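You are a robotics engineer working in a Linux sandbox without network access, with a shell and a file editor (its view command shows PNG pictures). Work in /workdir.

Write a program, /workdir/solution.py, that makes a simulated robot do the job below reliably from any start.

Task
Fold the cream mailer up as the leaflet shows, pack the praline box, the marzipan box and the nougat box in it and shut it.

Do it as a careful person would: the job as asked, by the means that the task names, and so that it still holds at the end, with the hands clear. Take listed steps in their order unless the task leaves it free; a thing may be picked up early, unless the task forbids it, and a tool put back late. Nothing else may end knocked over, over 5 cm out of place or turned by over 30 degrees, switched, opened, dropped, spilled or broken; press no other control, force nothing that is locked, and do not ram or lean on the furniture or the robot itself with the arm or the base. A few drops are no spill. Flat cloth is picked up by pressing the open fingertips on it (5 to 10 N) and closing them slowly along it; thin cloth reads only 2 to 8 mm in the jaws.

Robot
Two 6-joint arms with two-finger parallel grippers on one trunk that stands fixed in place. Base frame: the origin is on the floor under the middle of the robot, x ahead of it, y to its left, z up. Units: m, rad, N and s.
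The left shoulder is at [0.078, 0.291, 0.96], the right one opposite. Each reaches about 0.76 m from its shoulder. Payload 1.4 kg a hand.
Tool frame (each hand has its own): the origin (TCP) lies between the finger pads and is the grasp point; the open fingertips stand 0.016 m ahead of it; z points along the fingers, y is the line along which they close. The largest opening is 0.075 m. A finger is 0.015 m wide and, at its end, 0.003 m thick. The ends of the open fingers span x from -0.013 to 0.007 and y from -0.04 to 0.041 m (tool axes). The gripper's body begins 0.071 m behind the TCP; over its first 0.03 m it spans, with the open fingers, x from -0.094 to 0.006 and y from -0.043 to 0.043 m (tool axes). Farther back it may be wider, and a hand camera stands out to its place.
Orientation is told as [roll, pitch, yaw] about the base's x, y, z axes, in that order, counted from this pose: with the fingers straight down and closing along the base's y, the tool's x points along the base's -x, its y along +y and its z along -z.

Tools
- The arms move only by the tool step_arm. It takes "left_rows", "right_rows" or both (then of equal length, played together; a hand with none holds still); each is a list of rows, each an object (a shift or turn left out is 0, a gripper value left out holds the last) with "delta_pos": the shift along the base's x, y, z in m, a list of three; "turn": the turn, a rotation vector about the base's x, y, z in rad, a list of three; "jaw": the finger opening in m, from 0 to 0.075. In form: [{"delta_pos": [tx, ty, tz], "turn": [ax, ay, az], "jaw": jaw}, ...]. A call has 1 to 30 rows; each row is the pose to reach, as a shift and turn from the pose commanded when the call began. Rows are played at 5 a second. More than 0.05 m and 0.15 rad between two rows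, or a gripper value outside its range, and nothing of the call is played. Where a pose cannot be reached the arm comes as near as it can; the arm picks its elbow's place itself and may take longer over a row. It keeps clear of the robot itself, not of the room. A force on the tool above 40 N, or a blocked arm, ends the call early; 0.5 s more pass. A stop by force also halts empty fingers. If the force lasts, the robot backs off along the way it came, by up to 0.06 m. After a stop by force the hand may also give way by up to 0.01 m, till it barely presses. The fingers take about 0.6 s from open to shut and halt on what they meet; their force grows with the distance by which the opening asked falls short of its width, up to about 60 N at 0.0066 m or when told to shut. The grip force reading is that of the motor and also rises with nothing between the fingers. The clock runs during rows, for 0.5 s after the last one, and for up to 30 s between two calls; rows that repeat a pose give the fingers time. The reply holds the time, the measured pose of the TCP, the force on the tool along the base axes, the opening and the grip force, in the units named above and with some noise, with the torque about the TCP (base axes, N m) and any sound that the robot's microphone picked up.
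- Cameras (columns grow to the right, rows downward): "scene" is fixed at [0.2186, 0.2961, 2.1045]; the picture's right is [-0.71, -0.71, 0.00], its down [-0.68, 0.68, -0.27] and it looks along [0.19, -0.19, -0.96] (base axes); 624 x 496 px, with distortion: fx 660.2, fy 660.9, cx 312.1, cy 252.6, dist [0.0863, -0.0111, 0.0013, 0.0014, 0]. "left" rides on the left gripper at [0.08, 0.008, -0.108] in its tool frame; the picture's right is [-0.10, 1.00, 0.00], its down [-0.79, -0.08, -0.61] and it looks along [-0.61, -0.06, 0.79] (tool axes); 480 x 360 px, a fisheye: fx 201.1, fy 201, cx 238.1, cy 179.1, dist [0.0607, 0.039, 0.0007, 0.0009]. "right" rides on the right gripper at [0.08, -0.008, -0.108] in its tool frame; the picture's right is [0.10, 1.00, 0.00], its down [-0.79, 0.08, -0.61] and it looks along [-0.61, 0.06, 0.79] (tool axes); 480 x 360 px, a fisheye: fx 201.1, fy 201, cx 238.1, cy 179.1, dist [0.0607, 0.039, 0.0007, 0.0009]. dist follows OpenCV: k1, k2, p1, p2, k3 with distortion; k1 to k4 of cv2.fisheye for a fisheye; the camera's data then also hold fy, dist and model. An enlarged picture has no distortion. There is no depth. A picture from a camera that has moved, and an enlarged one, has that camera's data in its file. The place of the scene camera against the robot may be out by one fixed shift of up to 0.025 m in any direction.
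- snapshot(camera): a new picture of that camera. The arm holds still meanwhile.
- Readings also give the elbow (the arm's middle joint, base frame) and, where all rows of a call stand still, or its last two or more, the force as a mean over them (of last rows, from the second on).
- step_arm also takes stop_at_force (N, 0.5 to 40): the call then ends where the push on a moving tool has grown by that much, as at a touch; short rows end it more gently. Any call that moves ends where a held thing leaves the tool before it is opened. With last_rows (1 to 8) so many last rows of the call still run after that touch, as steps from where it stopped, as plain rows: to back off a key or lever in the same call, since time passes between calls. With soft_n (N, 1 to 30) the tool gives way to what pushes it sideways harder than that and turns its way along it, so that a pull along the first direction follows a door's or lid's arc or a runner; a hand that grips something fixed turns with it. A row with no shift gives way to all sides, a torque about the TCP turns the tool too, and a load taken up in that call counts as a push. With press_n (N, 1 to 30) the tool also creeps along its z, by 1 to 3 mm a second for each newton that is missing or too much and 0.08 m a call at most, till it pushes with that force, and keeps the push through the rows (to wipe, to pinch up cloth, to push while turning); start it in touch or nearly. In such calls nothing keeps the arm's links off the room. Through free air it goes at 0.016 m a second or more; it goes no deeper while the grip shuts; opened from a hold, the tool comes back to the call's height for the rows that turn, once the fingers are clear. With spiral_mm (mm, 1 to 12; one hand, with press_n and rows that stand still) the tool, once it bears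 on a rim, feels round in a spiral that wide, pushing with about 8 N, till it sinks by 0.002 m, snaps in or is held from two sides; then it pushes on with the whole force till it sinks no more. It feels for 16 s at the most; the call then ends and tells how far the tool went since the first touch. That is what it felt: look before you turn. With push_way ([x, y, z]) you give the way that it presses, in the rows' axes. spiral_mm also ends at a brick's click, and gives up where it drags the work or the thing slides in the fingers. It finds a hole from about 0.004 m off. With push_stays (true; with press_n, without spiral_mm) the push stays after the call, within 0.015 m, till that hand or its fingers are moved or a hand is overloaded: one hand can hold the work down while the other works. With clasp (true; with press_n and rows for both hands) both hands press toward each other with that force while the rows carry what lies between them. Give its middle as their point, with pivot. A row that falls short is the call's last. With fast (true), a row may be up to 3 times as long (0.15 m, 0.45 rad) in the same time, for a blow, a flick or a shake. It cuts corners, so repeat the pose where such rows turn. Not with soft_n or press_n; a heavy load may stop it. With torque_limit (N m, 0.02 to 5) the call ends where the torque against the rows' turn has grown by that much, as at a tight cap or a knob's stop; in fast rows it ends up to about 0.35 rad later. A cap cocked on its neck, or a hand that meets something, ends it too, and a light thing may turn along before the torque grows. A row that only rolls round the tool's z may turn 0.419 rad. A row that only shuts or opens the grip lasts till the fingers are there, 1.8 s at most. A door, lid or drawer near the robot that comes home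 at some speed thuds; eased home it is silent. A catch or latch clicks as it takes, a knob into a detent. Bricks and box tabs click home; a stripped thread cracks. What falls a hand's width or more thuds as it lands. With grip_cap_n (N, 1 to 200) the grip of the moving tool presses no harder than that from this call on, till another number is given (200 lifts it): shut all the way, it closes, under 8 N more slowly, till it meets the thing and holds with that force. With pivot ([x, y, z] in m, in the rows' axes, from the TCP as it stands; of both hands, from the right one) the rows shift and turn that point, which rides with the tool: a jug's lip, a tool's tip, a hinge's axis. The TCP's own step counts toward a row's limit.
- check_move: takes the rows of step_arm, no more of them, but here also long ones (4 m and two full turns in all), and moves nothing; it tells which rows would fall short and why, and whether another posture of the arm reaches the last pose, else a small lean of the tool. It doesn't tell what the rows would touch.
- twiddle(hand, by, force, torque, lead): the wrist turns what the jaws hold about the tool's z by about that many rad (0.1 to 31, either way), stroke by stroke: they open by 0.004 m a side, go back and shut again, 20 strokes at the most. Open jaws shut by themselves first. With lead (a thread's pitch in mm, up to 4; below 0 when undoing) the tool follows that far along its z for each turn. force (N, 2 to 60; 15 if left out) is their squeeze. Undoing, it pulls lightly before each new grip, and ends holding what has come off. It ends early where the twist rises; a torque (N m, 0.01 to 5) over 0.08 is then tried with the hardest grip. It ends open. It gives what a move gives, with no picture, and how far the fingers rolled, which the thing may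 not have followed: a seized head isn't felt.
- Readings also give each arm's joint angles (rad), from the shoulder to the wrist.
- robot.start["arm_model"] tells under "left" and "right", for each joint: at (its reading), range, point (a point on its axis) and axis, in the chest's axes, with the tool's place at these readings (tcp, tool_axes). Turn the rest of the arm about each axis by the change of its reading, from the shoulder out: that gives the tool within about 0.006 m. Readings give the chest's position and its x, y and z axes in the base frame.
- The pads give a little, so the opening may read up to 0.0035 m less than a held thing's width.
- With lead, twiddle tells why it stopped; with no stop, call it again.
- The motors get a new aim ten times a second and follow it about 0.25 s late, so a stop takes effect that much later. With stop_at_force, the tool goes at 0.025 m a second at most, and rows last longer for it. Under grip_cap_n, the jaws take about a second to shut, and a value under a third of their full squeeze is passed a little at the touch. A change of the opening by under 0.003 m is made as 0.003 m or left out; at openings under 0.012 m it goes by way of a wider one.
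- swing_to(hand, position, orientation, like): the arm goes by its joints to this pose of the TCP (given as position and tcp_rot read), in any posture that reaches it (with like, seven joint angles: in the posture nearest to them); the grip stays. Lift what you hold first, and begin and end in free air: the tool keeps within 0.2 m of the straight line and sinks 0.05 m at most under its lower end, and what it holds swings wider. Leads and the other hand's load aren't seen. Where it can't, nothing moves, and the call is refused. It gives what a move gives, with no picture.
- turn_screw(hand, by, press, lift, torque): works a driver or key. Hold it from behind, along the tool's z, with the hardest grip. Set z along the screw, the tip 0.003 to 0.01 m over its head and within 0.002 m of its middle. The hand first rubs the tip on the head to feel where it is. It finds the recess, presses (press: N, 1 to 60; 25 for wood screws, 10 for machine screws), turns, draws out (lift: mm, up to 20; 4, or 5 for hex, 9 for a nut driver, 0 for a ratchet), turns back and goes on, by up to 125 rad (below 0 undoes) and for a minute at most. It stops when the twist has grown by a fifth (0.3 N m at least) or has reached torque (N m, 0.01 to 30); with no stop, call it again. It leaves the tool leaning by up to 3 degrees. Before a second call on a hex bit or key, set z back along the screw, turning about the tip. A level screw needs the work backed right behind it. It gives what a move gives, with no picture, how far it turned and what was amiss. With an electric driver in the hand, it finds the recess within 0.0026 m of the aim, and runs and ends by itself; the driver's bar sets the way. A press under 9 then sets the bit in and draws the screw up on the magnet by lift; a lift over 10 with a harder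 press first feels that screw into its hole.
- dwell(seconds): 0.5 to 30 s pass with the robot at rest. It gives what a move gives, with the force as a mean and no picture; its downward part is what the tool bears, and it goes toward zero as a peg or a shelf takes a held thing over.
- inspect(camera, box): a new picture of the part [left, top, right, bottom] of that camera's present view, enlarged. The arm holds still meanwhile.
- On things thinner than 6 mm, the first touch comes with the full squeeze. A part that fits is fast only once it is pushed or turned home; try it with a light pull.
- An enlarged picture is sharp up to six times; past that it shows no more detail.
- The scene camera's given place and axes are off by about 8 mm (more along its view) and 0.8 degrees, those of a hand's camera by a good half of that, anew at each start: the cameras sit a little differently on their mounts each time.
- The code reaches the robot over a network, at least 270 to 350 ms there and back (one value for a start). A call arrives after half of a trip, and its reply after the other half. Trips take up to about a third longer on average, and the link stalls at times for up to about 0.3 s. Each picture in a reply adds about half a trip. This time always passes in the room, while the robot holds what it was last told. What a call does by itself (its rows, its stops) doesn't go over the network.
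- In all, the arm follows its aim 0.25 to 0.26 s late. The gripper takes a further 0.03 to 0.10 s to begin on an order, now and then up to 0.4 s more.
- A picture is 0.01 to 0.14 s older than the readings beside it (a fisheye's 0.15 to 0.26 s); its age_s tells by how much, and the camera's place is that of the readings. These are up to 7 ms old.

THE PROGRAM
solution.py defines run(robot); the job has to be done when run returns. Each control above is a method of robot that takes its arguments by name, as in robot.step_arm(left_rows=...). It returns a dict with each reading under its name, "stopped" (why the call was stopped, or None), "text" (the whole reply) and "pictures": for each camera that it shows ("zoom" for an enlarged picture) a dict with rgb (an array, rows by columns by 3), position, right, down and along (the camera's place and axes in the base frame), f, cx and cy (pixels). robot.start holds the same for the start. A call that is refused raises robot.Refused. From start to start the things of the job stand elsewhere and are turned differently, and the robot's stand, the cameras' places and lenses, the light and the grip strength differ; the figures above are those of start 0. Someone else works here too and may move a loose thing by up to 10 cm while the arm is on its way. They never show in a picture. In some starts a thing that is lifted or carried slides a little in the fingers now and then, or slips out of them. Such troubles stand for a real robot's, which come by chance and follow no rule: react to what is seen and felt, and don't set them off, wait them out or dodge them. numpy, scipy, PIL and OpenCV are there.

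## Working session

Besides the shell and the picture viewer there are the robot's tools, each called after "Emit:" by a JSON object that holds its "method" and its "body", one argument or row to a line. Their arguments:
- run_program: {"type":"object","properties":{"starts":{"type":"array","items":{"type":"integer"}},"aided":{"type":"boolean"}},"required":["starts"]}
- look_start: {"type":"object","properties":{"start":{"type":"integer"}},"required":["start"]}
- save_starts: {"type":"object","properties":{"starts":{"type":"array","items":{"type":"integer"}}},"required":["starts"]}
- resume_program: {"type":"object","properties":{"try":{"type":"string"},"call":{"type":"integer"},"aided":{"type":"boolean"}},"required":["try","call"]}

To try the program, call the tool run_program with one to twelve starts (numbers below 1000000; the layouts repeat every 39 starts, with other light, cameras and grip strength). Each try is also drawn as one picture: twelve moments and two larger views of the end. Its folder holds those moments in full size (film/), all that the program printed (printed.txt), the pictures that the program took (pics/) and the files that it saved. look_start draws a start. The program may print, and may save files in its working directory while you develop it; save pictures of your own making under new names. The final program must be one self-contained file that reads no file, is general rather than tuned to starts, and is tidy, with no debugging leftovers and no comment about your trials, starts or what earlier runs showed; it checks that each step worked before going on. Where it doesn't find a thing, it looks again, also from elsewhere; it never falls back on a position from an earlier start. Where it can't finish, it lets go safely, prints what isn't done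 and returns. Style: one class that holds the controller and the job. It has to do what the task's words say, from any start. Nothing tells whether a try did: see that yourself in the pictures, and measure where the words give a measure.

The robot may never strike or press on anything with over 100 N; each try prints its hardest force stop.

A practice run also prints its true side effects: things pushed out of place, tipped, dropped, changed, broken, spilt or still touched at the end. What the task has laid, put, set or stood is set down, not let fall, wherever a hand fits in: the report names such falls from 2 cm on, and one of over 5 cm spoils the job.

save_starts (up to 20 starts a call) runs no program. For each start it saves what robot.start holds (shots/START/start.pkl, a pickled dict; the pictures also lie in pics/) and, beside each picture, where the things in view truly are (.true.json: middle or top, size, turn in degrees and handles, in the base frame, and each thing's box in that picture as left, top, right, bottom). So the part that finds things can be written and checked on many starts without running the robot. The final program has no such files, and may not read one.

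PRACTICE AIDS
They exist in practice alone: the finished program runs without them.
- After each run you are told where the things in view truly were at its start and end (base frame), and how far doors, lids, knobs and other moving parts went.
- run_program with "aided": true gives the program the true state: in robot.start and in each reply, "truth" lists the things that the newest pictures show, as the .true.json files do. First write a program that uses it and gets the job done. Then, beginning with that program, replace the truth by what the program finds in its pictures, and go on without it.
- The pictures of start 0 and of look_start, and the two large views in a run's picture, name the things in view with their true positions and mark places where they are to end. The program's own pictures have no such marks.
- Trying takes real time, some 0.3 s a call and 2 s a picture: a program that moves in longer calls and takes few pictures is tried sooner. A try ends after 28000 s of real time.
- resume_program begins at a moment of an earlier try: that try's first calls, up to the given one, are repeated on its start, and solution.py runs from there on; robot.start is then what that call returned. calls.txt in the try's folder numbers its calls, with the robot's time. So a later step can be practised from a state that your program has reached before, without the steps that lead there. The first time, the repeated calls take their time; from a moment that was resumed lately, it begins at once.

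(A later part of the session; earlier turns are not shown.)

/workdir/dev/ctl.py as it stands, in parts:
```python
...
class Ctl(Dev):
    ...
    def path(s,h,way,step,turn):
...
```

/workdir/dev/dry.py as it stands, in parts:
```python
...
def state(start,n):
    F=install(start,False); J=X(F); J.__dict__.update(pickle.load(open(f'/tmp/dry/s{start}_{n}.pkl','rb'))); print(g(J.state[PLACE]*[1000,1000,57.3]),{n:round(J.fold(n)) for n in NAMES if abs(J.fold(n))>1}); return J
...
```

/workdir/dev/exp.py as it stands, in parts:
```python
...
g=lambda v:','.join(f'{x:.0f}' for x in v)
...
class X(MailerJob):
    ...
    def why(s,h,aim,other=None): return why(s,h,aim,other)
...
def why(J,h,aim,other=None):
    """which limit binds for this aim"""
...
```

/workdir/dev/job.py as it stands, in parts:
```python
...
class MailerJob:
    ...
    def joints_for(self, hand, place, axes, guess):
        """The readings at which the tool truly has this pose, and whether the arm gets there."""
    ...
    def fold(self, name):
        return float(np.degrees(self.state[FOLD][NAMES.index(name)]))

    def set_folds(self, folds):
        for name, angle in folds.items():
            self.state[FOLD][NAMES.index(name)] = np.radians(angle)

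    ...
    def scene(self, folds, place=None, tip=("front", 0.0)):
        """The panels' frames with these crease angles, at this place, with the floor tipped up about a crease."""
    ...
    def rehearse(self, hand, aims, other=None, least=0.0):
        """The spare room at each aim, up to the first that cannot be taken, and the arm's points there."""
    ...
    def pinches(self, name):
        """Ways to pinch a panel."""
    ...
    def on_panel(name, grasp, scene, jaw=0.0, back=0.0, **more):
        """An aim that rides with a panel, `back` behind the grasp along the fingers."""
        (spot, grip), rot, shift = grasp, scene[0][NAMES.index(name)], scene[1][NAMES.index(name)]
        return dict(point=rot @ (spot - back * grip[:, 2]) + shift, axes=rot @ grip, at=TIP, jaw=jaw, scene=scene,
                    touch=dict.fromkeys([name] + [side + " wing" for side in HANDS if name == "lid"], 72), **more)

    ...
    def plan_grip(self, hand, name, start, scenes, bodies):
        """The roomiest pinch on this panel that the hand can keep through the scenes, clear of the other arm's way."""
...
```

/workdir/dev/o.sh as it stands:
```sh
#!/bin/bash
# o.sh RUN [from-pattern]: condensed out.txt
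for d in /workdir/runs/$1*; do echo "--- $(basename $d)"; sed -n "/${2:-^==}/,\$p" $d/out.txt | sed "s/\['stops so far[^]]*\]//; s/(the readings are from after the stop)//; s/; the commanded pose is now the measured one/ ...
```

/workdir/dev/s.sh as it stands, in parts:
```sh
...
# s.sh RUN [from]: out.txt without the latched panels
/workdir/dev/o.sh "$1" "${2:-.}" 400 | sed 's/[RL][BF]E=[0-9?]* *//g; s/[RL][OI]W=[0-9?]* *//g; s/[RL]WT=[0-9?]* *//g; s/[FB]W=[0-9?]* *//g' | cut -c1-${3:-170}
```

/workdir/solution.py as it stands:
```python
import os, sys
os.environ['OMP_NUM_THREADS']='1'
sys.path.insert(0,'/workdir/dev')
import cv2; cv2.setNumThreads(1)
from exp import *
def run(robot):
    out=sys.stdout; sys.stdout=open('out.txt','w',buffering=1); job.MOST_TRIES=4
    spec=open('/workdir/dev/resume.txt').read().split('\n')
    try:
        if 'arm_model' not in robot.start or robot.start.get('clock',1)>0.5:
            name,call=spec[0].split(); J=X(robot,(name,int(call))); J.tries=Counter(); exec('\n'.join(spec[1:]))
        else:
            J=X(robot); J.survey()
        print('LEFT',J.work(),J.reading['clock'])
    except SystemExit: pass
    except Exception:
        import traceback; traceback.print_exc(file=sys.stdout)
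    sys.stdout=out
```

```bash
cd /workdir; grep -A2 "^swing tuck" runs/*/out.txt | grep -v "^--" | grep "swing tuck\|peak" | sed 's/[RL][BF]E=[0-9?]* *//g; s/[RL][OI]W=[0-9?]* *//g; s/[RL]WT=[0-9?]* *//g; s/[FB]W=[0-9?]* *//g; s/runs.//; s/.out.txt//' | cut -c1-170; python3 dev/log.py 064_start0 557 566 lr q n; cat /tmp/out/*.txt | grep "^swing tuck" | sort | uniq -c | sort -rn | head -20
```

```text
064_start0:swing tuck -26,-21,94 0,-21,98 -0,-21,98 -0,-21,98 -0,-21,98 -0,-21,98 -0,-21,98 -0,-41,91
064_start0-#486 peak 164 1592s l=27,81,146 e=2,20,16 r=5 F=-0.4,-8.4,1.0 w=0   | 364,98,-85 L=-21 TF=50
064_start0:swing tuck -26,-21,94 0,-21,98 -0,-21,98 -0,-21,98 -0,-21,98 -0,-21,98 -0,-21,98 -0,-41,91
064_start0-#534 peak 164 1735s l=28,81,145 e=3,20,15 r=5 F=-0.5,-6.5,2.9 w=0   | 358,131,-86 LLW=84 L=-21 TF=50
064_start0:swing tuck -47,-0,88 -26,-0,97 0,-0,100 -0,0,100 -0,0,100 0,-21,98 0,-41,91
064_start0-#565 peak 164 1830s l=25,59,131 e=-0,-0,1 r=0 F=-0.5,1.7,-2.8 w=0   | 360,132,-87 LLW=84 L=-21 TF=165
064_start28:swing tuck -26,-21,94 0,-21,98 -0,-21,98 -0,-21,98 -0,-21,98 -0,-21,98 -0,-41,91 -0,-62,79
064_start28-#365 peak 164 1092s l=24,42,123 e=-1,-7,-6 r=2 F=-0.1,2.3,-3.5 w=0   | 400,108,-84 L=-10 TF=164
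558  l=24,114,206 e=-1,0,-2 F=1,0,-2 ft=1,-1,-1 w=0 q=20,69,117,113,116,89 d=7,4,14,-12,5,13 r=69,68,106 e=-0,0,-1 F=-0,-0,-5 ft=1,-3,-5 w=2 q=47,85,182,-63,39,-11 d=3,22,26,53,48,-14  
559  l=24,114,206 e=-1,-0,-2 F=1,-0,-1 ft=1,1,-2 w=0 q=20,69,117,113,116,89 d=7,-2,17,-16,2,16 r=69,68,106 e=-0,0,-1 F=-0,-0,-5 ft=0,-4,-5 w=2 q=47,85,182,-63,39,-11 d=3,22,26,53,48,-14  
560  l=26,114,204 e=1,0,-4 F=0,-0,-0 ft=0,-2,-1 w=0 q=21,69,118,111,116,90 d=5,-5,7,-4,-1,10 r=69,67,106 e=-0,0,-1 F=-0,-0,-5 ft=1,-4,-5 w=2 q=47,85,182,-63,39,-11 d=3,22,26,53,48,-14  
561  l=25,113,204 e=0,-1,-4 F=-0,-0,1 ft=-0,-2,1 w=0 q=20,69,118,112,116,90 d=4,-9,-1,2,-4,3 r=69,67,106 e=-0,0,-1 F=-0,-0,-5 ft=1,-4,-4 w=2 q=47,85,182,-63,39,-11 d=3,22,26,53,48,-14  
562  l=26,73,212 e=1,4,9 F=0,-3,-2 ft=1,1,0 w=0 q=35,57,124,121,147,100 d=13,17,-1,60,-4,7 r=71,70,106 e=1,2,-0 F=-0,1,-4 ft=-1,1,-5 w=2 q=47,85,182,-63,40,-11 d=-2,13,16,32,68,-4  
563  l=29,47,178 e=4,0,4 F=-0,-2,-1 ft=-1,-5,-4 w=0 q=44,58,134,118,160,109 d=9,-6,29,21,5,6 r=69,67,106 e=-0,-1,0 F=-0,0,-3 ft=-0,-0,-3 w=2 q=47,85,183,-64,39,-11 d=2,9,13,32,36,-4  
564  l=28,50,147 e=3,-0,5 F=-1,0,-2 ft=-2,-2,-4 w=0 q=48,40,171,78,171,113 d=2,2,26,-4,27,4 r=68,65,107 e=-1,-2,1 F=-0,-1,-3 ft=1,-4,-2 w=2 q=47,85,183,-64,39,-11 d=9,13,18,48,9,-4  
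565  l=25,59,131 e=-0,-0,1 F=-1,1,-2 ft=-2,-1,-2 w=0 q=52,32,193,49,183,114 d=-3,2,15,-16,29,-1 r=68,65,107 e=-1,-2,0 F=-0,-2,-4 ft=1,-4,-2 w=2 q=47,85,183,-64,38,-12 d=12,17,23,56,2,-2  
566  l=26,51,238 e=1,0,1 F=-0,0,-1 ft=1,2,2 w=0 q=43,60,107,143,160,108 d=-3,14,-14,11,-3,-8 r=69,67,106 e=-0,-1,-0 F=-0,-0,-5 ft=-0,-1,-4 w=2 q=47,85,183,-63,39,-12 d=3,25,21,53,48,-8  
     21 swing tuck -26,-21,94 0,-21,98 -0,-21,98 -0,-21,98 -0,-21,98 -0,-21,98 -0,-21,98 -0,-41,91
      7 swing tuck -26,-21,94 0,-21,98 -0,-21,98 -0,-21,98 -0,-21,98 -0,-21,98 -0,-41,91 -0,-62,79
      5 swing tuck -26,-21,94 0,-21,98 -0,-21,98 -0,-21,98 -0,-21,98 -0,-21,98 -0,-41,91
      3 swing tuck -26,-21,94 0,-21,98 -0,-21,98 -0,-21,98 -0,-21,98 -0,-21,98 -26,-21,94
      1 swing tuck -26,-21,94 0,-21,98 -0,-21,98 -0,-21,98 -0,-21,98 -0,-21,98 -0,-21,98
```

```bash
cd /workdir; cat dev/dryall.py; cat dev/batch.sh
```

```text
import sys; sys.path.insert(0,'/workdir/dev')
from dry import *
import cProfile, pstats
"""dryall.py START [step-number] [check] [prof]"""
start=int(sys.argv[1]); F=install(start,'check' in sys.argv); os.makedirs('/tmp/dry',exist_ok=True); os.chdir('/tmp/dry')
job.MOST_TRIES=1
if 'v' in sys.argv: verbose()
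J=X(F); t0=time.process_time(); n=0
def note(s,d):
    global n; n+=1
    pickle.dump({k:v for k,v in s.__dict__.items() if k!='robot'},open(f'/tmp/dry/s{start}_{n}.pkl','wb'))
    print(f"== {n} {d} sim {F.clock:.0f} cpu {time.process_time()-t0:.0f} at {g(s.state[PLACE]*[1000,1000,57.3])}",flush=True)
X.note=note
if len(sys.argv)>2 and sys.argv[2].isdigit(): J.__dict__.update(pickle.load(open(f'/tmp/dry/s{start}_{sys.argv[2]}.pkl','rb'))); n=int(sys.argv[2])-1
else: J.survey()
pr=cProfile.Profile()
if 'prof' in sys.argv: pr.enable()
print('LEFT:',J.work(),f'sim {F.clock:.0f} cpu {time.process_time()-t0:.0f}')
if 'prof' in sys.argv: pr.disable(); pstats.Stats(pr).strip_dirs().sort_stats('cumtime').print_stats(32)
#!/bin/bash
export OMP_NUM_THREADS=1 OPENBLAS_NUM_THREADS=1; mkdir -p /tmp/out
for s in "$@"; do nice python3 /workdir/dev/dryall.py $s > /tmp/out/$s.txt 2>&1; done
```

```bash
cd /workdir; f() { sed 's/[RL][BF]E=[0-9?]* *//g; s/[RL][OI]W=[0-9?]* *//g; s/[RL]WT=[0-9?]* *//g; s/FW=[0-9?]* *//g'; }; python3 dev/log.py 064_start0 479 486 l | f;  python3 dev/log.py 064_start0 527 534 l | f; python3 dev/log.py 064_start0 561 565 l | f; python3 dev/log.py 064_start28 358 365 l q | f
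```

```text
479  l=25,130,196 e=0,1,0 F=1,0,-2 ft=-1,-5,-2 w=0  391,95,-90 BW=90 L=-20
480  l=21,98,208 e=-4,11,0 F=1,-5,1 ft=1,-6,-2 w=0  391,95,-90 BW=90 L=-20 TF=20
481  l=30,77,196 e=5,21,5 F=0,-7,-1 ft=-0,-9,-4 w=0  387,96,-88 BW=91 L=-20 TF=36
482  l=27,77,174 e=2,30,18 F=1,-4,-10 ft=2,-4,-10 w=0  379,98,-87 BW=91 L=-20 TF=38
483  l=29,94,147 e=4,33,17 F=0,-4,-5 ft=-1,-7,-7 w=0  379,98,-87 BW=91 L=-20 TF=50
484  l=29,92,147 e=4,31,17 F=-0,-7,-2 ft=-1,-7,-5 w=0  378,98,-87 BW=91 L=-20 TF=50
485  l=28,86,146 e=3,26,16 F=-0,-8,-0 ft=-1,-8,-3 w=0  370,98,-86 BW=91 L=-20 TF=50
486  l=27,81,146 e=2,20,16 F=0,-8,0 ft=1,-5,-2 w=0  364,98,-85 BW=91 L=-21 TF=50
527  l=25,117,208 e=0,1,1 F=1,1,-3 ft=0,-0,-1 w=0  387,131,-91 BW=90 LLW=84 L=-20 TF=20
528  l=27,81,200 e=2,9,-3 F=-0,-4,1 ft=-1,-7,-2 w=0  387,131,-91 BW=90 LLW=84 L=-21 TF=45
529  l=24,76,178 e=-0,28,3 F=-0,-6,-1 ft=0,-5,-2 w=0  373,131,-88 BW=91 LLW=84 L=-20 TF=38
530  l=25,82,166 e=-0,31,23 F=1,-0,-10 ft=-0,-3,-11 w=0  373,131,-88 BW=91 LLW=84 L=-21 TF=40
531  l=30,96,145 e=5,35,15 F=0,-3,-2 ft=-0,-6,-4 w=0  373,131,-88 BW=91 LLW=84 L=-20 TF=50
532  l=30,90,145 e=5,30,15 F=-0,-6,1 ft=-0,-5,-1 w=0  368,131,-88 BW=91 LLW=84 L=-20 TF=50
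533  l=28,83,145 e=3,22,15 F=-0,-6,2 ft=-1,-6,-0 w=0  360,131,-86 BW=91 LLW=84 L=-21 TF=50
534  l=28,81,145 e=3,20,15 F=-0,-6,3 ft=-0,-7,0 w=0  358,131,-86 BW=91 LLW=84 L=-21 TF=50
561  l=25,113,204 e=0,-1,-4 F=-0,-0,1 ft=-0,-2,1 w=0  359,132,-86 BW=90 LLW=84 L=-20 TF=23
562  l=26,73,212 e=1,4,9 F=0,-3,-2 ft=1,1,0 w=0  360,132,-87 BW=90 LLW=84 L=-21 TF=46
563  l=29,47,178 e=4,0,4 F=-0,-2,-1 ft=-1,-5,-4 w=0  359,132,-87 BW=90 LLW=84 L=-20 TF=96
564  l=28,50,147 e=3,-0,5 F=-1,0,-2 ft=-2,-2,-4 w=0  359,132,-87 BW=91 LLW=84 L=-20 TF=138
565  l=25,59,131 e=-0,-0,1 F=-1,1,-2 ft=-2,-1,-2 w=0  360,132,-87 BW=91 LLW=84 L=-21 TF=165
358  l=25,106,200 e=-0,0,-6 F=0,-0,-1 ft=1,0,1 w=0 q=33,85,84,120,140,45 d=4,-2,11,-5,6,4  401,109,-84 BW=90 L=-10 
359  l=25,106,200 e=-0,-1,-6 F=-0,-0,1 ft=4,6,2 w=0 q=33,85,84,121,140,46 d=3,-14,9,-4,4,2  401,109,-84 BW=90 L=-10 
360  l=25,106,201 e=-1,0,-5 F=-0,-1,2 ft=-1,-1,-0 w=0 q=33,84,84,121,141,46 d=2,-21,5,-0,-2,-0  401,109,-84 BW=90 L=-10 
361  l=24,72,229 e=-1,9,18 F=0,-4,1 ft=-1,-7,-1 w=0 q=45,76,84,133,166,54 d=21,-5,7,75,-25,11  400,109,-84 BW=90 L=-10 TF=14
362  l=26,29,199 e=1,-5,10 F=0,-3,-1 ft=-2,-6,-4 w=0 q=50,66,113,123,166,59 d=14,-11,34,30,-24,10  400,108,-84 BW=90 L=-9 TF=71
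363  l=26,20,157 e=1,-11,3 F=0,-1,-2 ft=-2,-3,-4 w=0 q=51,63,135,104,166,60 d=6,-3,25,-4,-2,0  400,108,-84 BW=91 L=-9 TF=119
364  l=26,40,124 e=1,-9,-6 F=-1,0,0 ft=-1,-0,-2 w=0 q=60,44,186,37,194,58 d=-2,-11,19,-21,11,-10  400,108,-84 BW=91 L=-10 TF=163
365  l=24,42,123 e=-1,-7,-6 F=-1,0,0 ft=-2,-1,-1 w=0 q=59,45,187,35,194,58 d=-5,-9,18,-19,15,-10  400,108,-84 BW=91 L=-10 TF=164
```

```bash
cd /workdir; cat dev/dry.py | head -70; grep -n "tuck\|shut" /tmp/out/0.txt | cut -c1-150; ls /tmp/dry | wc -l
```

```text
import sys, os, pickle, types, runpy
sys.path.insert(0,'/workdir/dev')
import exp, job
from exp import *
from scipy.spatial import cKDTree
from plot import Plot, save
def cloud(w):
    F=[]
    for z in np.r_[16:-30:-3,-30:-65:-6]:
        xs=np.interp(z,[-54,-49,-40,-21,16],[-96,-75,-57,-39,-7]); t=np.interp(z,[-64,-50,-40,-11,16],[24,22,18.6,6.6,2])
        for x in np.linspace(xs,6.5,max(3,int((6.5-xs)/5))):
            for s in(1,-1): F+=[(x,s*w/2,z),(x,s*(w/2+t),z)]
    B=[(x,y,z) for x in np.linspace(-96,6,14) for y in np.linspace(-43,43,12) for z in(-58,-72,-85) if z!=-72 or abs(y)>42 or x in(-96,6)]
    B+=[(-44+29*np.cos(a),29*np.sin(a),z) for a in np.arange(0,6.28,.3) for z in np.arange(-85,-200,-8)]
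    B+=[(x,y,-125) for x in np.arange(-15,75,6) for y in(-7,7)]+[(85+x,y,-115+z) for x in(-16,0,16) for y in(-22,0,22) for z in(-16,0,16)]
    return np.array(F+B)/1000
def panel_cloud(k):
    uv=np.stack(np.meshgrid(np.arange(-230,230,3.),np.arange(-130,290,3.)),-1).reshape(-1,2)/1000; uv=uv[covered(MASKS[k],uv)]; return np.c_[uv,0*uv[:,0]]
PC=[panel_cloud(k) for k in range(len(NAMES))]
def body(J,h,row):
    p,R=J.true_pose(h,row['q']); C=cloud(row['jaw']*1000); pts=J.forward(h,row['q'])[2]
    arm=np.concatenate([np.linspace(pts[i],pts[i+1],8) for i in(1,2,3)]); return p+C@R.T,C,arm
SHOTS=[]
def draw(J,title=''):
    rots,shifts=J.frames(); P=[Plot(-260,260,-10,300,400,gx=50,title=title+' u-z'),Plot(-220,300,-10,300,400,gx=50,title='v-z'),Plot(-260,260,-150,160,400,gx=50,title='u-v')]; ax=[[0,2],[1,2],[0,1]]
    for p,a in zip(P,ax):
        for k,n in enumerate(NAMES): p.line(J.local(np.c_[np.array(PANELS[n][3])/1000,np.zeros(len(PANELS[n][3]))]@rots[k].T+shifts[k])[:,a],6,True)
        for i,h in enumerate(HANDS):
            W,_,arm=body(J,h,J.last[h]); p.dots(J.local(W)[:,a],i,.6); p.line(J.local(arm)[:,a],i,t=2)
    SHOTS.extend(P); save(SHOTS[-15:],3)
class Fake:
    class Refused(Exception): pass
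    def __init__(s,start): s.start=start; s.clock=0
    def reply(s):
        J=s.J; r=dict(clock=s.clock,stopped=None,text='')
        for h in HANDS:
            q=J.last[h]['q']; p,R=J.forward(h,q)[:2]
            r.update({h+'_position':p,h+'_tcp_rot':Rotation.from_matrix(R@DOWNWARD).as_euler('xyz'),h+'_joint angles':np.insert(q,2,0),h+'_width':max(J.jaw[h],0.002),h+'_ft_force':np.zeros(3),h+'_wrist_torque':np.zeros(3),h+'_grip_force':0})
        return r
    def step_arm(s,**kw):
        for h in HANDS:
            rows=kw.get(h+'_rows')
            if rows:
                P=np.array([[0,0,0]]+[r['delta_pos'] for r in rows]); Q=Rotation.from_rotvec([[0,0,0]]+[r['turn'] for r in rows])
                a=np.linalg.norm(np.diff(P,axis=0),axis=1).max(); b=(Q[1:]*Q[:-1].inv()).magnitude().max(); n=len(rows)
                if a>0.048 or b>0.145: print('   !! ROW TOO LONG',h,round(a,3),round(b,3))
        s.clock+=n*.2+.85; return s.reply()
    def swing_to(s,**kw): return s.reply()
    def dwell(s,seconds): s.clock+=seconds; return s.reply()
EDGES=[300,216,256,170,192,162,288,310,276,162,240,308,284,162,240,208,288,162,292,284,232,208,162,280,296,228,162,162,162,228,308,292,240,162,310,208,200,248,260]
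LEAF={}
def install(start,check=True):
    L=pickle.load(open('/workdir/dev/layouts.pkl','rb'))[start%39]; m=L['cream mailer']; st=pickle.load(open(f'/workdir/shots/{start%39}/start.pkl','rb')); F=Fake(st)
    init=X.__init__
    def new(s,robot,resume=None):
        init(s,robot,resume); s.robot=F; F.J=s; s.dry=True; F.clock=0
        if not resume:
            s.state[PLACE]=*m['centre'][:2],np.radians(m['yaw']); s.T=dict(L); true_blocks(s,L); s.table_edge=EDGES[start%39]/1000
            s.blocks['leaflet']=(np.array([LEAF.get(start%39,EDGES[start%39]+450)/1000+.1,m['centre'][1]-.03,.72]),0.,np.array([.1,.2,.3]))
    X.__init__=new
    def snap(s,c): F.clock+=.6; return dict(hand=c)
    X.snap=snap; X.track=lambda s,*a,**k:1.0; X.seat_camera=X.track; X.zoom=X.use_truth=lambda s,*a,**k:None; X.search_blank=lambda s,v:(1.0,s.state[PLACE].copy())
    X.mark=lambda s,n:print(f'[{n}] {F.clock:.0f}s'); X.draw=draw; X.show=lambda s,*a:None
    move=X.move
    def checked(s,ways,pace=30,trimmed=False,cap=200):
        plans={h:s.plan(h,a,pace) for h,a in ways.items()}; n=max(map(len,plans.values())); worst={}; state=s.state.copy()
        def note(k,d,i):
            if d<worst.get(k,(1e9,))[0]: worst[k]=(d,i)
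        for i in range(1,n):
            rows={h:plans[h][min(i,len(plans[h])-1)] if h in plans else s.last[h] for h in HANDS}
33:== 17 folding the tuck sim 748 cpu 49 at 395,110,-90
35:swing tuck -26,-21,94 0,-21,98 -0,-21,98 -0,-21,98 -0,-21,98 -0,-21,98 -0,-21,98 -0,-41,91
38:flaps tuck -29.000000000000004 [-23.  268.5   0. ] [ 0.8 -0.6  0. ]
40:== 19 shutting the lid sim 891 cpu 71 at 395,110,-90
41:shut left (-27, 90, -10) (50, 178) 34,-0,94 47,-87,-17
719
```

```bash
cd /workdir; sed -n 70,200p dev/dry.py; cat > /tmp/t1.py <<'E'
import sys; sys.path.insert(0,'/workdir/dev')
from dry import *
J=state(0,17)
print(J.fold('lid'),J.fold('tuck'))
for place in ([.395,.11,-90],[.36,.13,-90],[.41,.12,-83],[.38,.09,-90],[.38,.17,-100],[.36,.05,-80]):
  J.state[PLACE]=np.array(place)*(1,1,np.pi/180)
  for hand in HANDS:
    for lid in (-18,-8,4):
        J.set_folds({'lid':lid,'tuck':0}); start=J.scene({}); scenes=[J.scene({'tuck':a}) for a in np.linspace(0,124,7)]
        t=time.time()
        try: gr=J.plan_grip(hand,'tuck',start,scenes,[]); sp=J.rehearse(hand,[J.on_panel('tuck',gr,s,0.003) for s in scenes])[0]; print(place,hand,lid,g(gr[0]*1000),g(gr[1][:,2]*100),g(gr[1][:,0]*100),g(sp),round(time.time()-t,1))
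        except Setback: print(place,hand,lid,'no')
E
python3 /tmp/t1.py
```

```text
            rows={h:plans[h][min(i,len(plans[h])-1)] if h in plans else s.last[h] for h in HANDS}
            for h in plans:
                for name,a in rows[h].get('folds',{}).items(): state[FOLD.start+NAMES.index(name)]=np.radians(a)
            rots,shifts=s.frames(state); B={h:body(s,h,rows[h]) for h in HANDS}
            Cm={h:body(s,h,dict(rows[h],q=s.inverse(h,*s.command(h,rows[h]),rows[h]['q'])[0])) if np.abs(rows[h]['load']).max()>3 else B[h] for h in HANDS}
            note('cmd hands',cKDTree(Cm['left'][0]).query(Cm['right'][0])[0].min()*1000-10,i)
            note('hands',cKDTree(B['left'][0]).query(B['right'][0])[0].min()*1000-20,i)
            note('arms',min(cKDTree(B['left'][2]).query(B['right'][2])[0].min()-0.08,cKDTree(B['left'][2]).query(B['right'][0])[0].min()-.04,cKDTree(B['right'][2]).query(B['left'][0])[0].min()-.04)*1000-20,i)
            for h in HANDS:
                W,C,arm=B[h]; far=C[:,2]<-0.006; T=cKDTree(W[far])
                if h in plans:
                    note(h+' table',(W[far,2].min()-TABLE)*1000-8,i); lim=s.chain[h]['limits']; d=np.minimum(rows[h]['q']-lim[:,0],lim[:,1]-rows[h]['q']); d[2]-=.15; note(f'{h} joint{d.argmin()}',d.min()*100-6,i)
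                    low=W[W[:,2]<0.93]
                    if len(low): note(h+' platform',(low[:,0].min()-0.14)*1000,i)
                for k,name in enumerate(NAMES):
                    if not any(name in a.get('touch',{}) for a in ways.get(h,[])) and (h in plans): note(f'{h}~{name}',T.query(PC[k]@rots[k].T+shifts[k],distance_upper_bound=.02)[0].min()*1000-5,i)
        bad={k:v for k,v in worst.items() if v[0]<0}
        if bad:
            fr=[f for f in __import__('traceback').extract_stack() if f.name not in('go','st','steer','travel','checked','<module>','_run_code','run_path','_run_module_code')][-2:]
            print('  ',' '.join(f'{f.name}:{f.lineno}' for f in fr),f'({n-1} rows)',', '.join(f'{k} {d:.0f}@{i}' for k,(d,i) in bad.items()))
        return move(s,ways,pace,trimmed,cap)
    if check: X.move=checked
    def locate(s,views,thorough=False,least=0):
        s.rests.update({n:s.fold(n) for n,l in zip(NAMES,s.led()) if not l}); return 1.0
    X.locate=locate; X.spot_treat=lambda s,v,n:n in s.blocks; X.gripping=lambda s,h:h in s.held or bool(s.carried); X.check_grip=lambda s,n:None; X.survey=lambda s:([s.anchor(h) for h in HANDS],s.look())
    X.look_inside=lambda s,n:(s.packed.add(n),s.blocks.pop(n,None))
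    roll=X.roll_side
    def rolled(s,*a): roll(s,*a); s.clicks=2
    X.roll_side=rolled
    return F
def verbose():
    sup=X.suppose
    def suppose(s,places,plan):
        def p():
            try: return plan()
            except Setback as e: print('     at',g(s.state[PLACE]*[1000,1000,57.3]),e); raise
        if len(places)==0: print('     no places')
        return sup(s,places,p)
    X.suppose=suppose
def state(start,n):
    F=install(start,False); J=X(F); J.__dict__.update(pickle.load(open(f'/tmp/dry/s{start}_{n}.pkl','rb'))); print(g(J.state[PLACE]*[1000,1000,57.3]),{n:round(J.fold(n)) for n in NAMES if abs(J.fold(n))>1}); return J
if __name__=='__main__':
    F=install(int(sys.argv[1]) if len(sys.argv)>1 else 4); os.makedirs('/tmp/dry',exist_ok=True); os.chdir('/tmp/dry')
    runpy.run_path('/workdir/solution.py')['run'](F); print('dry time',round(F.clock))
395,110,-90 {'front': 88, 'back': 88, 'lid': -31, 'right front ear': 90, 'right back ear': 90, 'right outer': 90, 'right top': 90, 'right inner': 90, 'right wing': 6, 'left front ear': 90, 'left back ear': 90, 'left outer': 90, 'left top': 90, 'left inner': 90}
-30.599999999999998 0.0
[0.395, 0.11, -90] left -18 no
[0.395, 0.11, -90] left -8 no
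[0.395, 0.11, -90] left 4 no
[0.395, 0.11, -90] right -18 no
[0.395, 0.11, -90] right -8 no
[0.395, 0.11, -90] right 4 no
[0.36, 0.13, -90] left -18 no
[0.36, 0.13, -90] left -8 no
[0.36, 0.13, -90] left 4 no
[0.36, 0.13, -90] right -18 no
[0.36, 0.13, -90] right -8 no
[0.36, 0.13, -90] right 4 no
[0.41, 0.12, -83] left -18 no
[0.41, 0.12, -83] left -8 no
[0.41, 0.12, -83] left 4 no
[0.41, 0.12, -83] right -18 no
[0.41, 0.12, -83] right -8 no
[0.41, 0.12, -83] right 4 no
[0.38, 0.09, -90] left -18 no
[0.38, 0.09, -90] left -8 no
[0.38, 0.09, -90] left 4 no
[0.38, 0.09, -90] right -18 no
[0.38, 0.09, -90] right -8 no
[0.38, 0.09, -90] right 4 no
[0.38, 0.17, -100] left -18 no
[0.38, 0.17, -100] left -8 no
[0.38, 0.17, -100] left 4 no
[0.38, 0.17, -100] right -18 no
[0.38, 0.17, -100] right -8 no
[0.38, 0.17, -100] right 4 no
[0.36, 0.05, -80] left -18 no
[0.36, 0.05, -80] left -8 no
[0.36, 0.05, -80] left 4 no
[0.36, 0.05, -80] right -18 no
[0.36, 0.05, -80] right -8 no
[0.36, 0.05, -80] right 4 no
```

```bash
cd /workdir; cat > /tmp/t1.py <<'E'
import sys; sys.path.insert(0,'/workdir/dev')
from dry import *
J=state(0,17)
print(J.chain['left']['limits'])
J.set_folds({'lid':-18,'tuck':0}); start=J.scene({}); A=np.linspace(0,124,7); scenes=[J.scene({'tuck':a}) for a in A]
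for hand in HANDS:
  for gr in J.pinches('tuck'):
    if abs(gr[1][0,2])<0.7 or gr[1][0,2]*SIGN[hand]>0: continue
    aims=[J.on_panel('tuck',gr,s,0.003) for s in scenes]
    sp=J.rehearse(hand,aims)[0]
    if len(sp)>=3 and len(sp)<7: print(hand,g(gr[0]*1000),g(gr[1][:,2]*100),g(gr[1][:,0]*100),g(sp),why(J,hand,aims[len(sp)]), g(100*J.joints_for(hand,aims[len(sp)]['point']-aims[len(sp)]['axes']@TIP,aims[len(sp)]['axes'],J.chain[hand]['rest'])[0]))
E
python3 /tmp/t1.py | cut -c1-170 | head -40
```

```text
395,110,-90 {'front': 88, 'back': 88, 'lid': -31, 'right front ear': 90, 'right back ear': 90, 'right outer': 90, 'right top': 90, 'right inner': 90, 'right wing': 6, 'le
[[-2.6  3. ]
 [-1.5  2.1]
 [ 0.2  3.1]
 [-1.5  1.5]
 [ 0.   3.1]
 [-2.1  2.1]]
left 7,268,0 79,-61,0 61,79,-0 1,9,9,9,9 joint3=-99 left wing@-96,46,-60=1 tuck@-38,0,-60=9 8,75,251,-160,74,159
left -1,270,0 87,-50,0 50,87,-0 4,11,11,7,1 joint3=-99 left wing@-96,46,-72=-4 tuck@-38,0,-60=12 3,77,243,-153,55,158
right 53,251,0 -100,-0,0 0,-100,0 12,12,12,12,7,1 joint5=-99 table@-96,-46,-85=-33 right top@-10,8,-15=-5 43,143,171,-161,45,216
right 53,259,0 -100,-0,0 0,-100,0 12,12,12,12,6 joint3=-1 right wing@6,46,-60=10 lid@6,6,-8=24 47,88,214,-147,47,-146
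right 53,243,0 -100,-0,0 0,-100,0 8,8,9,9,8 right wing@6,46,-60=-4 joint3=2 lid@6,6,-8=8 45,91,207,-142,45,-146
right 51,267,0 -100,-0,0 0,-100,0 12,12,12,12,6 joint3=-2 right wing@6,46,-60=18 lid@6,8,-15=32 48,87,217,-148,48,-146
right 53,258,0 -99,-13,0 13,-99,0 12,12,12,12,12 joint3=-2 right wing@6,46,-60=18 lid@6,2,16=23 52,84,222,-148,65,-148
right 49,268,0 -99,-13,0 13,-99,0 12,12,12,12,12 joint3=-3 right wing@6,46,-60=28 lid@6,2,16=33 54,83,225,-150,67,-148
right 54,247,0 -99,-13,0 13,-99,0 12,12,12,12,12 joint3=-0 right wing@6,46,-60=8 lid@6,2,16=13 50,86,218,-146,63,-148
right 50,264,0 -97,-26,0 26,-97,0 12,12,12,12,12 joint3=-4 lid@6,2,16=30 right wing@6,46,-60=35 59,81,230,-151,85,-149
right 53,252,0 -97,-26,0 26,-97,0 12,12,12,12,12 joint3=-2 lid@6,2,16=18 right wing@6,5,-1=22 56,82,227,-149,82,-149
right 43,269,0 -92,-38,0 38,-92,0 12,12,12,12,12 joint3=-99 lid@6,2,16=35 front@-81,-15,-60=37 68,78,234,-152,107,-150
right 54,257,0 -92,-38,0 38,-92,0 12,12,12,12,12 joint3=-4 lid@6,2,16=23 right wing@6,4,5=29 63,79,233,-151,102,-150
right 55,242,0 -92,-38,0 38,-92,0 8,8,8,9,9 joint3=-2 lid@6,2,16=8 right wing@6,5,-1=15 60,81,228,-148,100,-150
right 34,270,0 -87,-50,0 50,-87,0 1,12,12,12,12 joint3=-3 tuck@-96,0,-60=34 lid@6,2,16=36 77,77,234,-150,129,-149
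right 51,261,0 -87,-50,0 50,-87,0 12,12,12,12,12 joint3=-4 lid@6,2,16=28 right wing@6,3,11=35 72,77,236,-152,124,-150
right 56,246,0 -87,-50,0 50,-87,0 12,12,12,12,12 joint3=-3 lid@6,2,16=12 right wing@6,3,11=19 67,79,232,-149,120,-150
```

```bash
cd /workdir; sed -n 22,66p runs/064_start0/out.txt | cut -c1-170
```

```text
== #106 359s raising the front wall
front [0.4 0.9 0. ] 76 112 hold [64. -8.  4.] [ 38.3 -33.3  86.2]
#110 l fit86 425,201,-91 e-7,-3,-0 FW28-1 RBE-36+1 BW86+0 LBE-36+2? L-27-0
#115 peak 76 390s l=-28,-69,55 e=2,-1,5 r=1 F=-0.1,2.8,1.3 w=32   | 426,201,-92 FW=76 RBE=-36 BW=86 LBE=-36? L=-27 RLW=-2
#120 peak  408s l=-28,-34,49 e=2,3,6 r=1 F=0.0,-0.8,-8.3 w=2   | 428,200,-93 FW=111 RBE=-36 BW=86 LBE=-36 L=-27 RLW=-2?
#126 lr fit89 437,202,-91 e-11,0,-0 FW59-4? RBE-36+1 BW85+0? LBE-36+1 L-28-0
== #126 424s holding the front wall for the right side
#129 l fit88 437,202,-91 e-8,-1,0 FW59+2 RBE-36+0 BW85-1 LBE-36+0? L-28+1
  tight way left 185.0
#142 lr fit86 444,141,-90 e-9,-0,-0 FW60-4? RBE-36+1 BW84-0? LBE-36+1? L-28+0
side [395. 110. -90.] [ -26.2 -106.     0. ] [0.8 0.6 0. ]
#144 l fit75 444,141,-90 e-7,0,-0 FW60-0 RBE-36+1? BW84+0 LBE-36+1 L-28-0
#151 r fit89 411,113,-90 e-9,-1,1 FW86-0 RBE-36+1? BW81-0 LBE-36+1 L-30-0
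== #151 526s turning the right front ear in
swing right front ear 78,-18,60 78,-18,60 78,-18,60 79,-0,62 78,18,60 78,18,60 78,18,60 78,18,60
#153 r fit71 411,113,-90 e-13,-1,0 FW86-1 RBE-36+2? BW81+1 LBE-36+1 L-30-1
#159 peak 156 551s r=49,-38,35 e=0,-1,-1 r=0 F=0.4,-0.9,0.6 w=0   | 410,112,-90 RFE=157 FW=86 RBE=-36 BW=81 LBE=-36 L=-30? RLW=-2?
#162 r fit87 410,113,-90 e-11,0,1 RFE87-3 FW86+0 RBE-36+1? BW81-0 LBE-36+1 L-30-0
== #162 561s turning the right back ear in
swing right back ear 78,18,60 91,16,39 91,16,39 91,0,41 76,-35,54 78,-18,60 78,-18,60 62,-37,69 62,-37,69
#165 r fit76 410,113,-90 e-5,3,1 RFE87-4 FW86-0 RBE-36-0 BW81+1 LBE-36-0? L-30+3?
Setback in turning the right back ear in: the right hand cannot reach [ 0.5 -0.   0.8] [ 0.3  1.5  0.2  1.3  0.6 -0.7].
#174 rl fit88 412,119,-91 e-9,1,0 RFE87-3 FW62-4? RBE-36+1 BW81-0? LBE-36+1 L-30-0
== #174 599s holding the front wall for the right side
#176 l fit85 412,119,-91 e-7,0,0 RFE87-4 FW62+1 RBE-36-0 BW81+0 LBE-36+1? L-30-0
#185 lr fit88 417,179,-90 e-10,0,-0 RFE87-3 FW62-4? RBE-36+1 BW81+0? LBE-36+2 L-30-0
#188 l fit86 417,179,-90 e-7,-1,-0 RFE87-3 FW62+1 RBE-36-1 BW81-1 LBE-36-0? L-30+1
#199 lr fit88 419,178,-91 e-10,-0,0 RFE87-3 FW62-4? RBE-36+1 BW81-0? LBE-36+1 L-30-0
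#202 l fit86 419,178,-91 e-8,-2,0 RFE87-3 FW62+1 RBE-36-1? BW81-1 LBE-36-0 L-30+1
#211 lr fit88 419,181,-91 e-10,-0,1 RFE87-3 FW62-4? RBE-36+1 BW81-0? LBE-36+1 L-30+0
#214 l fit86 419,181,-91 e-7,1,1 RFE87-3 FW62+1 RBE-36-1? BW81-1 LBE-36-0 L-30+1
#226 lr fit88 419,180,-90 e-9,-0,-0 RFE87-3 FW62-4? RBE-36+1 BW81-0? LBE-36+1 L-30+0
#229 l fit84 419,180,-90 e-7,0,-0 RFE87-3 FW62+1 RBE-36-1? BW81-1 LBE-36-0 L-30+1
#240 lr fit89 420,181,-90 e-9,-1,-0 RFE87-3 FW62-4? RBE-36+1 BW81-0? LBE-36+1 L-30+0
side [395. 110. -90.] [ -51.3 -103.9    0. ] [0.7 0.7 0. ]
#242 l fit66 420,181,-90 e-7,-2,-0 RFE87-3 FW62+0 RBE-36+0? BW81-1 LBE-36+0 L-30+1
#249 r fit87 410,119,-89 e-9,-2,-0 RFE87-3 FW87+1 RBE-36+1? BW80-0 LBE-34-1 L-31-0
== #249 944s turning the right back ear in
swing right back ear 47,-0,88 47,20,86 47,20,86 64,19,75 64,-19,75 64,-19,75 47,-20,86 46,-39,80 46,-39,80
  tight way right 62.0
#252 r fit78 410,119,-89 e-13,-1,0 RFE87-2? FW87-0 RBE-36+0 BW80+0 LBE-34-1 L-31-2
#261 peak 156,77 982s r=51,42,37 e=2,1,-1 r=1 F=-0.7,1.2,0.7 w=0   | 409,118,-89 RFE=87 FW=86 RBE=160 BW=79 LBE=-34? L=-31 RLW=3
#264 r fit87 409,118,-89 e-11,1,0 RFE87-3 FW86+0 RBE90-3 BW79-1 LBE-34-1 L-31+0
== #264 991s rolling the right side up
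swing back 91,-0,41 91,16,39
```

```bash
cd /workdir; dev/o.sh 064_start12 "raising the back" 190 | head -60; dev/o.sh 064_start5 "raising the back" 190 | head -50
```

```text
--- 064_start12
== #84 234s raising the back wall
back 162.0 [113.6 171.3 0. ] [-1. -0.3 0. ] [-30. -34. 4.]
#88 r fit92 366,199,-112 e-6,1,0 RLW48+1
#93 peak 162,-62,-15,-75,-75 274s r=110,-10,93 e=-2,-3,18 r=4 F=-10.3,0.1,-16.2 w=2 | 362,202,-112 BW=144 RBE=-22 LBE=-22 L=-42 RLW=-16
#95 peak 162,-62,-15,-75,-75 306s r=110,-11,91 e=-3,-5,15 r=4 F=-9.0,0.4,-15.6 w=2 | 363,202,-112 BW=147 RBE=-28 LBE=-28 L=-45 RLW=-17
#101 l fit79 407,195,-91 e-5,2,0 BW80+7 RBE-14-3 LBE-14-10 L-21-10
crease [420. 200. -92.] 75.0 [-15. -82. 4.] [-38.3 -33.3 86.2]
#105 peak 75 352s r=117,-96,188 e=5,25,14 r=7 F=-0.6,-6.9,0.6 w=2 ['the left forearm leant on something, up to 8 N'] | 384,179,-102 tilt54 FW=49 BW=71 RBE=-14 LBE=-14? L=8 RLW=-2 TF=-12
#113 lr fit78 391,182,-83 e-5,4,0 FW18-1? BW73+5? RBE-14-2 LBE-13-6 L-6-9 RLW5-7
== #113 378s creasing the front wall
#116 r fit52 391,182,-83 e-15,-4,1 FW18+1? BW73+3 RBE-14-1 LBE-13-4 L-6-8 RLW5-7
#124 l fit52 414,204,-92 e-3,-2,-1 tilt6 FW18+3 BW71+0 RBE-12-3 LBE-13-3? L-4-12
crease [420. 200. -92.] 75.0 [-65. -82. 4.] [-19.9 -49.6 84.5]
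#128 peak 75 430s r=102,-92,155 e=2,3,-6 r=2 F=3.3,-5.2,2.9 w=2 | 377,200,-96 tilt63 FW=62 BW=80 RBE=-12 LBE=-12 L=-7 RLW=-5
#135 lr fit87 416,202,-91 e-7,4,0 FW25-1? BW69+1? RBE-12-1 LBE-12-1 L-6-2
== #135 453s raising the front wall
front [0.4 0.9 0. ] 76 118 hold [64. 16. 4.] [ 20.4 -34. 91.8]
#139 l fit81 416,203,-91 e-5,0,-0 FW25-0 BW69+1 RBE-12-1 LBE-12-0? L-6-2
 stumble stopped in row 17 (right hand): the arm was blocked (hand on something
 stumble stopped in row 4 (right hand): the arm was blocked (hand on something 
 stumble stopped in row 4 (right hand): the arm was blocked (hand on something 
Setback in raising the front wall: stopped in row 4 (right hand): the arm was blocked (hand on something outside).
#166 rl fit89 435,211,-99 e-5,3,0 FW36-1? BW70+1? RBE-12-1 LBE-12-1? L-5-1
== #166 523s raising the front wall
front [0.4 0.9 0. ] 69 117 hold [64. 4. 4.] [ 20.4 -34. 91.8]
#170 l fit82 435,211,-99 e-4,1,-0 FW36-0 BW70-0 RBE-12-2 LBE-12-1? L-5-0
 stumble stopped in row 13 (right hand): the arm was blocked (hand on something
 stumble stopped in row 4 (right hand): the arm was blocked (hand on something 
 stumble stopped in row 4 (right hand): the arm was blocked (hand on something 
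Setback in raising the front wall: stopped in row 4 (right hand): the arm was blocked (hand on something outside).
#195 rl fit86 455,217,-108 e-5,3,1 FW36-1? BW71+0? RBE-12-1 LBE-12-1? L-5-1
== #195 592s raising the front wall
front [0.1 1. 0. ] 62 116 hold [40. 16. 4.] [54.5 0. 83.9]
 stumble stopped in row 17 (right hand): the arm was blocked (hand on something
 stumble stopped in row 4 (right hand): the arm was blocked (hand on something 
 stumble stopped in row 4 (right hand): the arm was blocked (hand on something 
Setback in raising the front wall: stopped in row 4 (right hand): the arm was blocked (hand on something outside).
#216 rl fit88 457,221,-108 e-5,3,1 FW36-1 BW71+0? RBE-12-1 LBE-12-1? L-5-1
== #216 637s raising the front wall
front [0.1 1. 0. ] 62 116 hold [52. 16. 4.] [54.5 0. 83.9]
 stumble stopped in row 17 (right hand): the arm was blocked (hand on something
 stumble stopped in row 4 (right hand): the arm was blocked (hand on something 
 stumble stopped in row 4 (right hand): the arm was blocked (hand on something 
Setback in raising the front wall: stopped in row 4 (right hand): the arm was blocked (hand on something outside).
#237 rl fit87 459,225,-108 e-5,2,1 FW36-1 BW71+0? RBE-12-1 LBE-12-1? L-5-1
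LEFT raising the front wall 678.6
--- 064_start5
== #111 320s raising the back wall
back 162.0 [113.1 184.8 0. ] [-1. -0.3 0. ] [ -0. -42. 4.]
#115 r fit88 341,194,-111 e-3,1,1 RLW47-1
#119 peak 162,-62,-15,-75,-75 358s r=110,-12,106 e=-2,-3,17 r=4 F=-9.0,0.2,-16.6 w=2 | 338,194,-112 BW=146 L=-43 RBE=-25 RLW=-17
#121 peak 162,-62,-15,-75,-75 390s r=109,-13,104 e=-3,-4,15 r=4 F=-8.5,0.4,-16.5 w=2 | 338,194,-112 BW=148 L=-44 RBE=-30 RLW=-18
#127 l fit76 400,194,-91 e2,3,1 BW78+9 LBE-16-9 L-19-12 RBE-16-4
crease [420. 200. -92.] 75.0 [-65. -72. 4.] [-37.3 -48.6 79. ]
#131 peak 75 435s r=110,-135,181 e=-2,-4,-3 r=1 F=3.8,-3.8,2.0 w=2 | 365,189,-95 tilt62 BW=93 LBE=-16 L=-20 RBE=-16 FW=62 RLW=-4
#138 lr fit92 404,187,-86 e-0,6,1 BW83+1? LBE-16-1 L-21-2 RBE-16-0 FW24-1?
== #138 458s raising the front wall
front [0. 1. 0.] 62 116 hold [64. 4. 4.] [39.1 -0. 92.1]
#143 l fit92 404,187,-86 e2,6,1 BW83+1 LBE-16+1? L-21-2 RBE-16-0 FW24-1
Setback in raising the front wall: the left hand fell short.
#159 rl fit92 404,187,-86 e1,6,1 BW83+0? LBE-16-0 L-21-1 RBE-16+0 FW31-2?
== #159 520s raising the front wall
front [0. 1. 0.] 62 116 hold [64. 4. 4.] [39.1 -0. 92.1]
#164 l fit86 404,188,-86 e3,6,2 BW83+0 LBE-16+1? L-21-3 RBE-16+0 FW31-1
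Setback in raising the front wall: the left hand fell short.
#182 rl fit92 404,188,-86 e2,6,1 BW83+1? LBE-16-0 L-21-1 RBE-16+0 FW31-1?
== #182 584s raising the front wall
front [0. 1. 0.] 62 116 hold [64. 4. 4.] [39.1 0. 92.1]
#187 l fit88 404,188,-86 e3,6,1 BW83-0 LBE-16+1? L-21-3 RBE-16+0 FW31-1
Setback in raising the front wall: the left hand fell short.
#205 rl fit92 405,188,-86 e1,6,1 BW83+1? LBE-16-0 L-21-1 RBE-16+0 FW31-1?
== #205 647s raising the front wall
front [0. 1. 0.] 62 116 hold [64. 4. 4.] [39.1 0. 92.1]
#210 l fit90 405,188,-86 e2,6,1 BW83-0 LBE-16+1? L-21-2 RBE-16+0 FW31-1
Setback in raising the front wall: the left hand fell short.
#227 rl fit93 404,188,-86 e2,6,1 BW83+1? LBE-16-0 L-21-1 RBE-16+0 FW31-2?
LEFT raising the front wall 709.4
```

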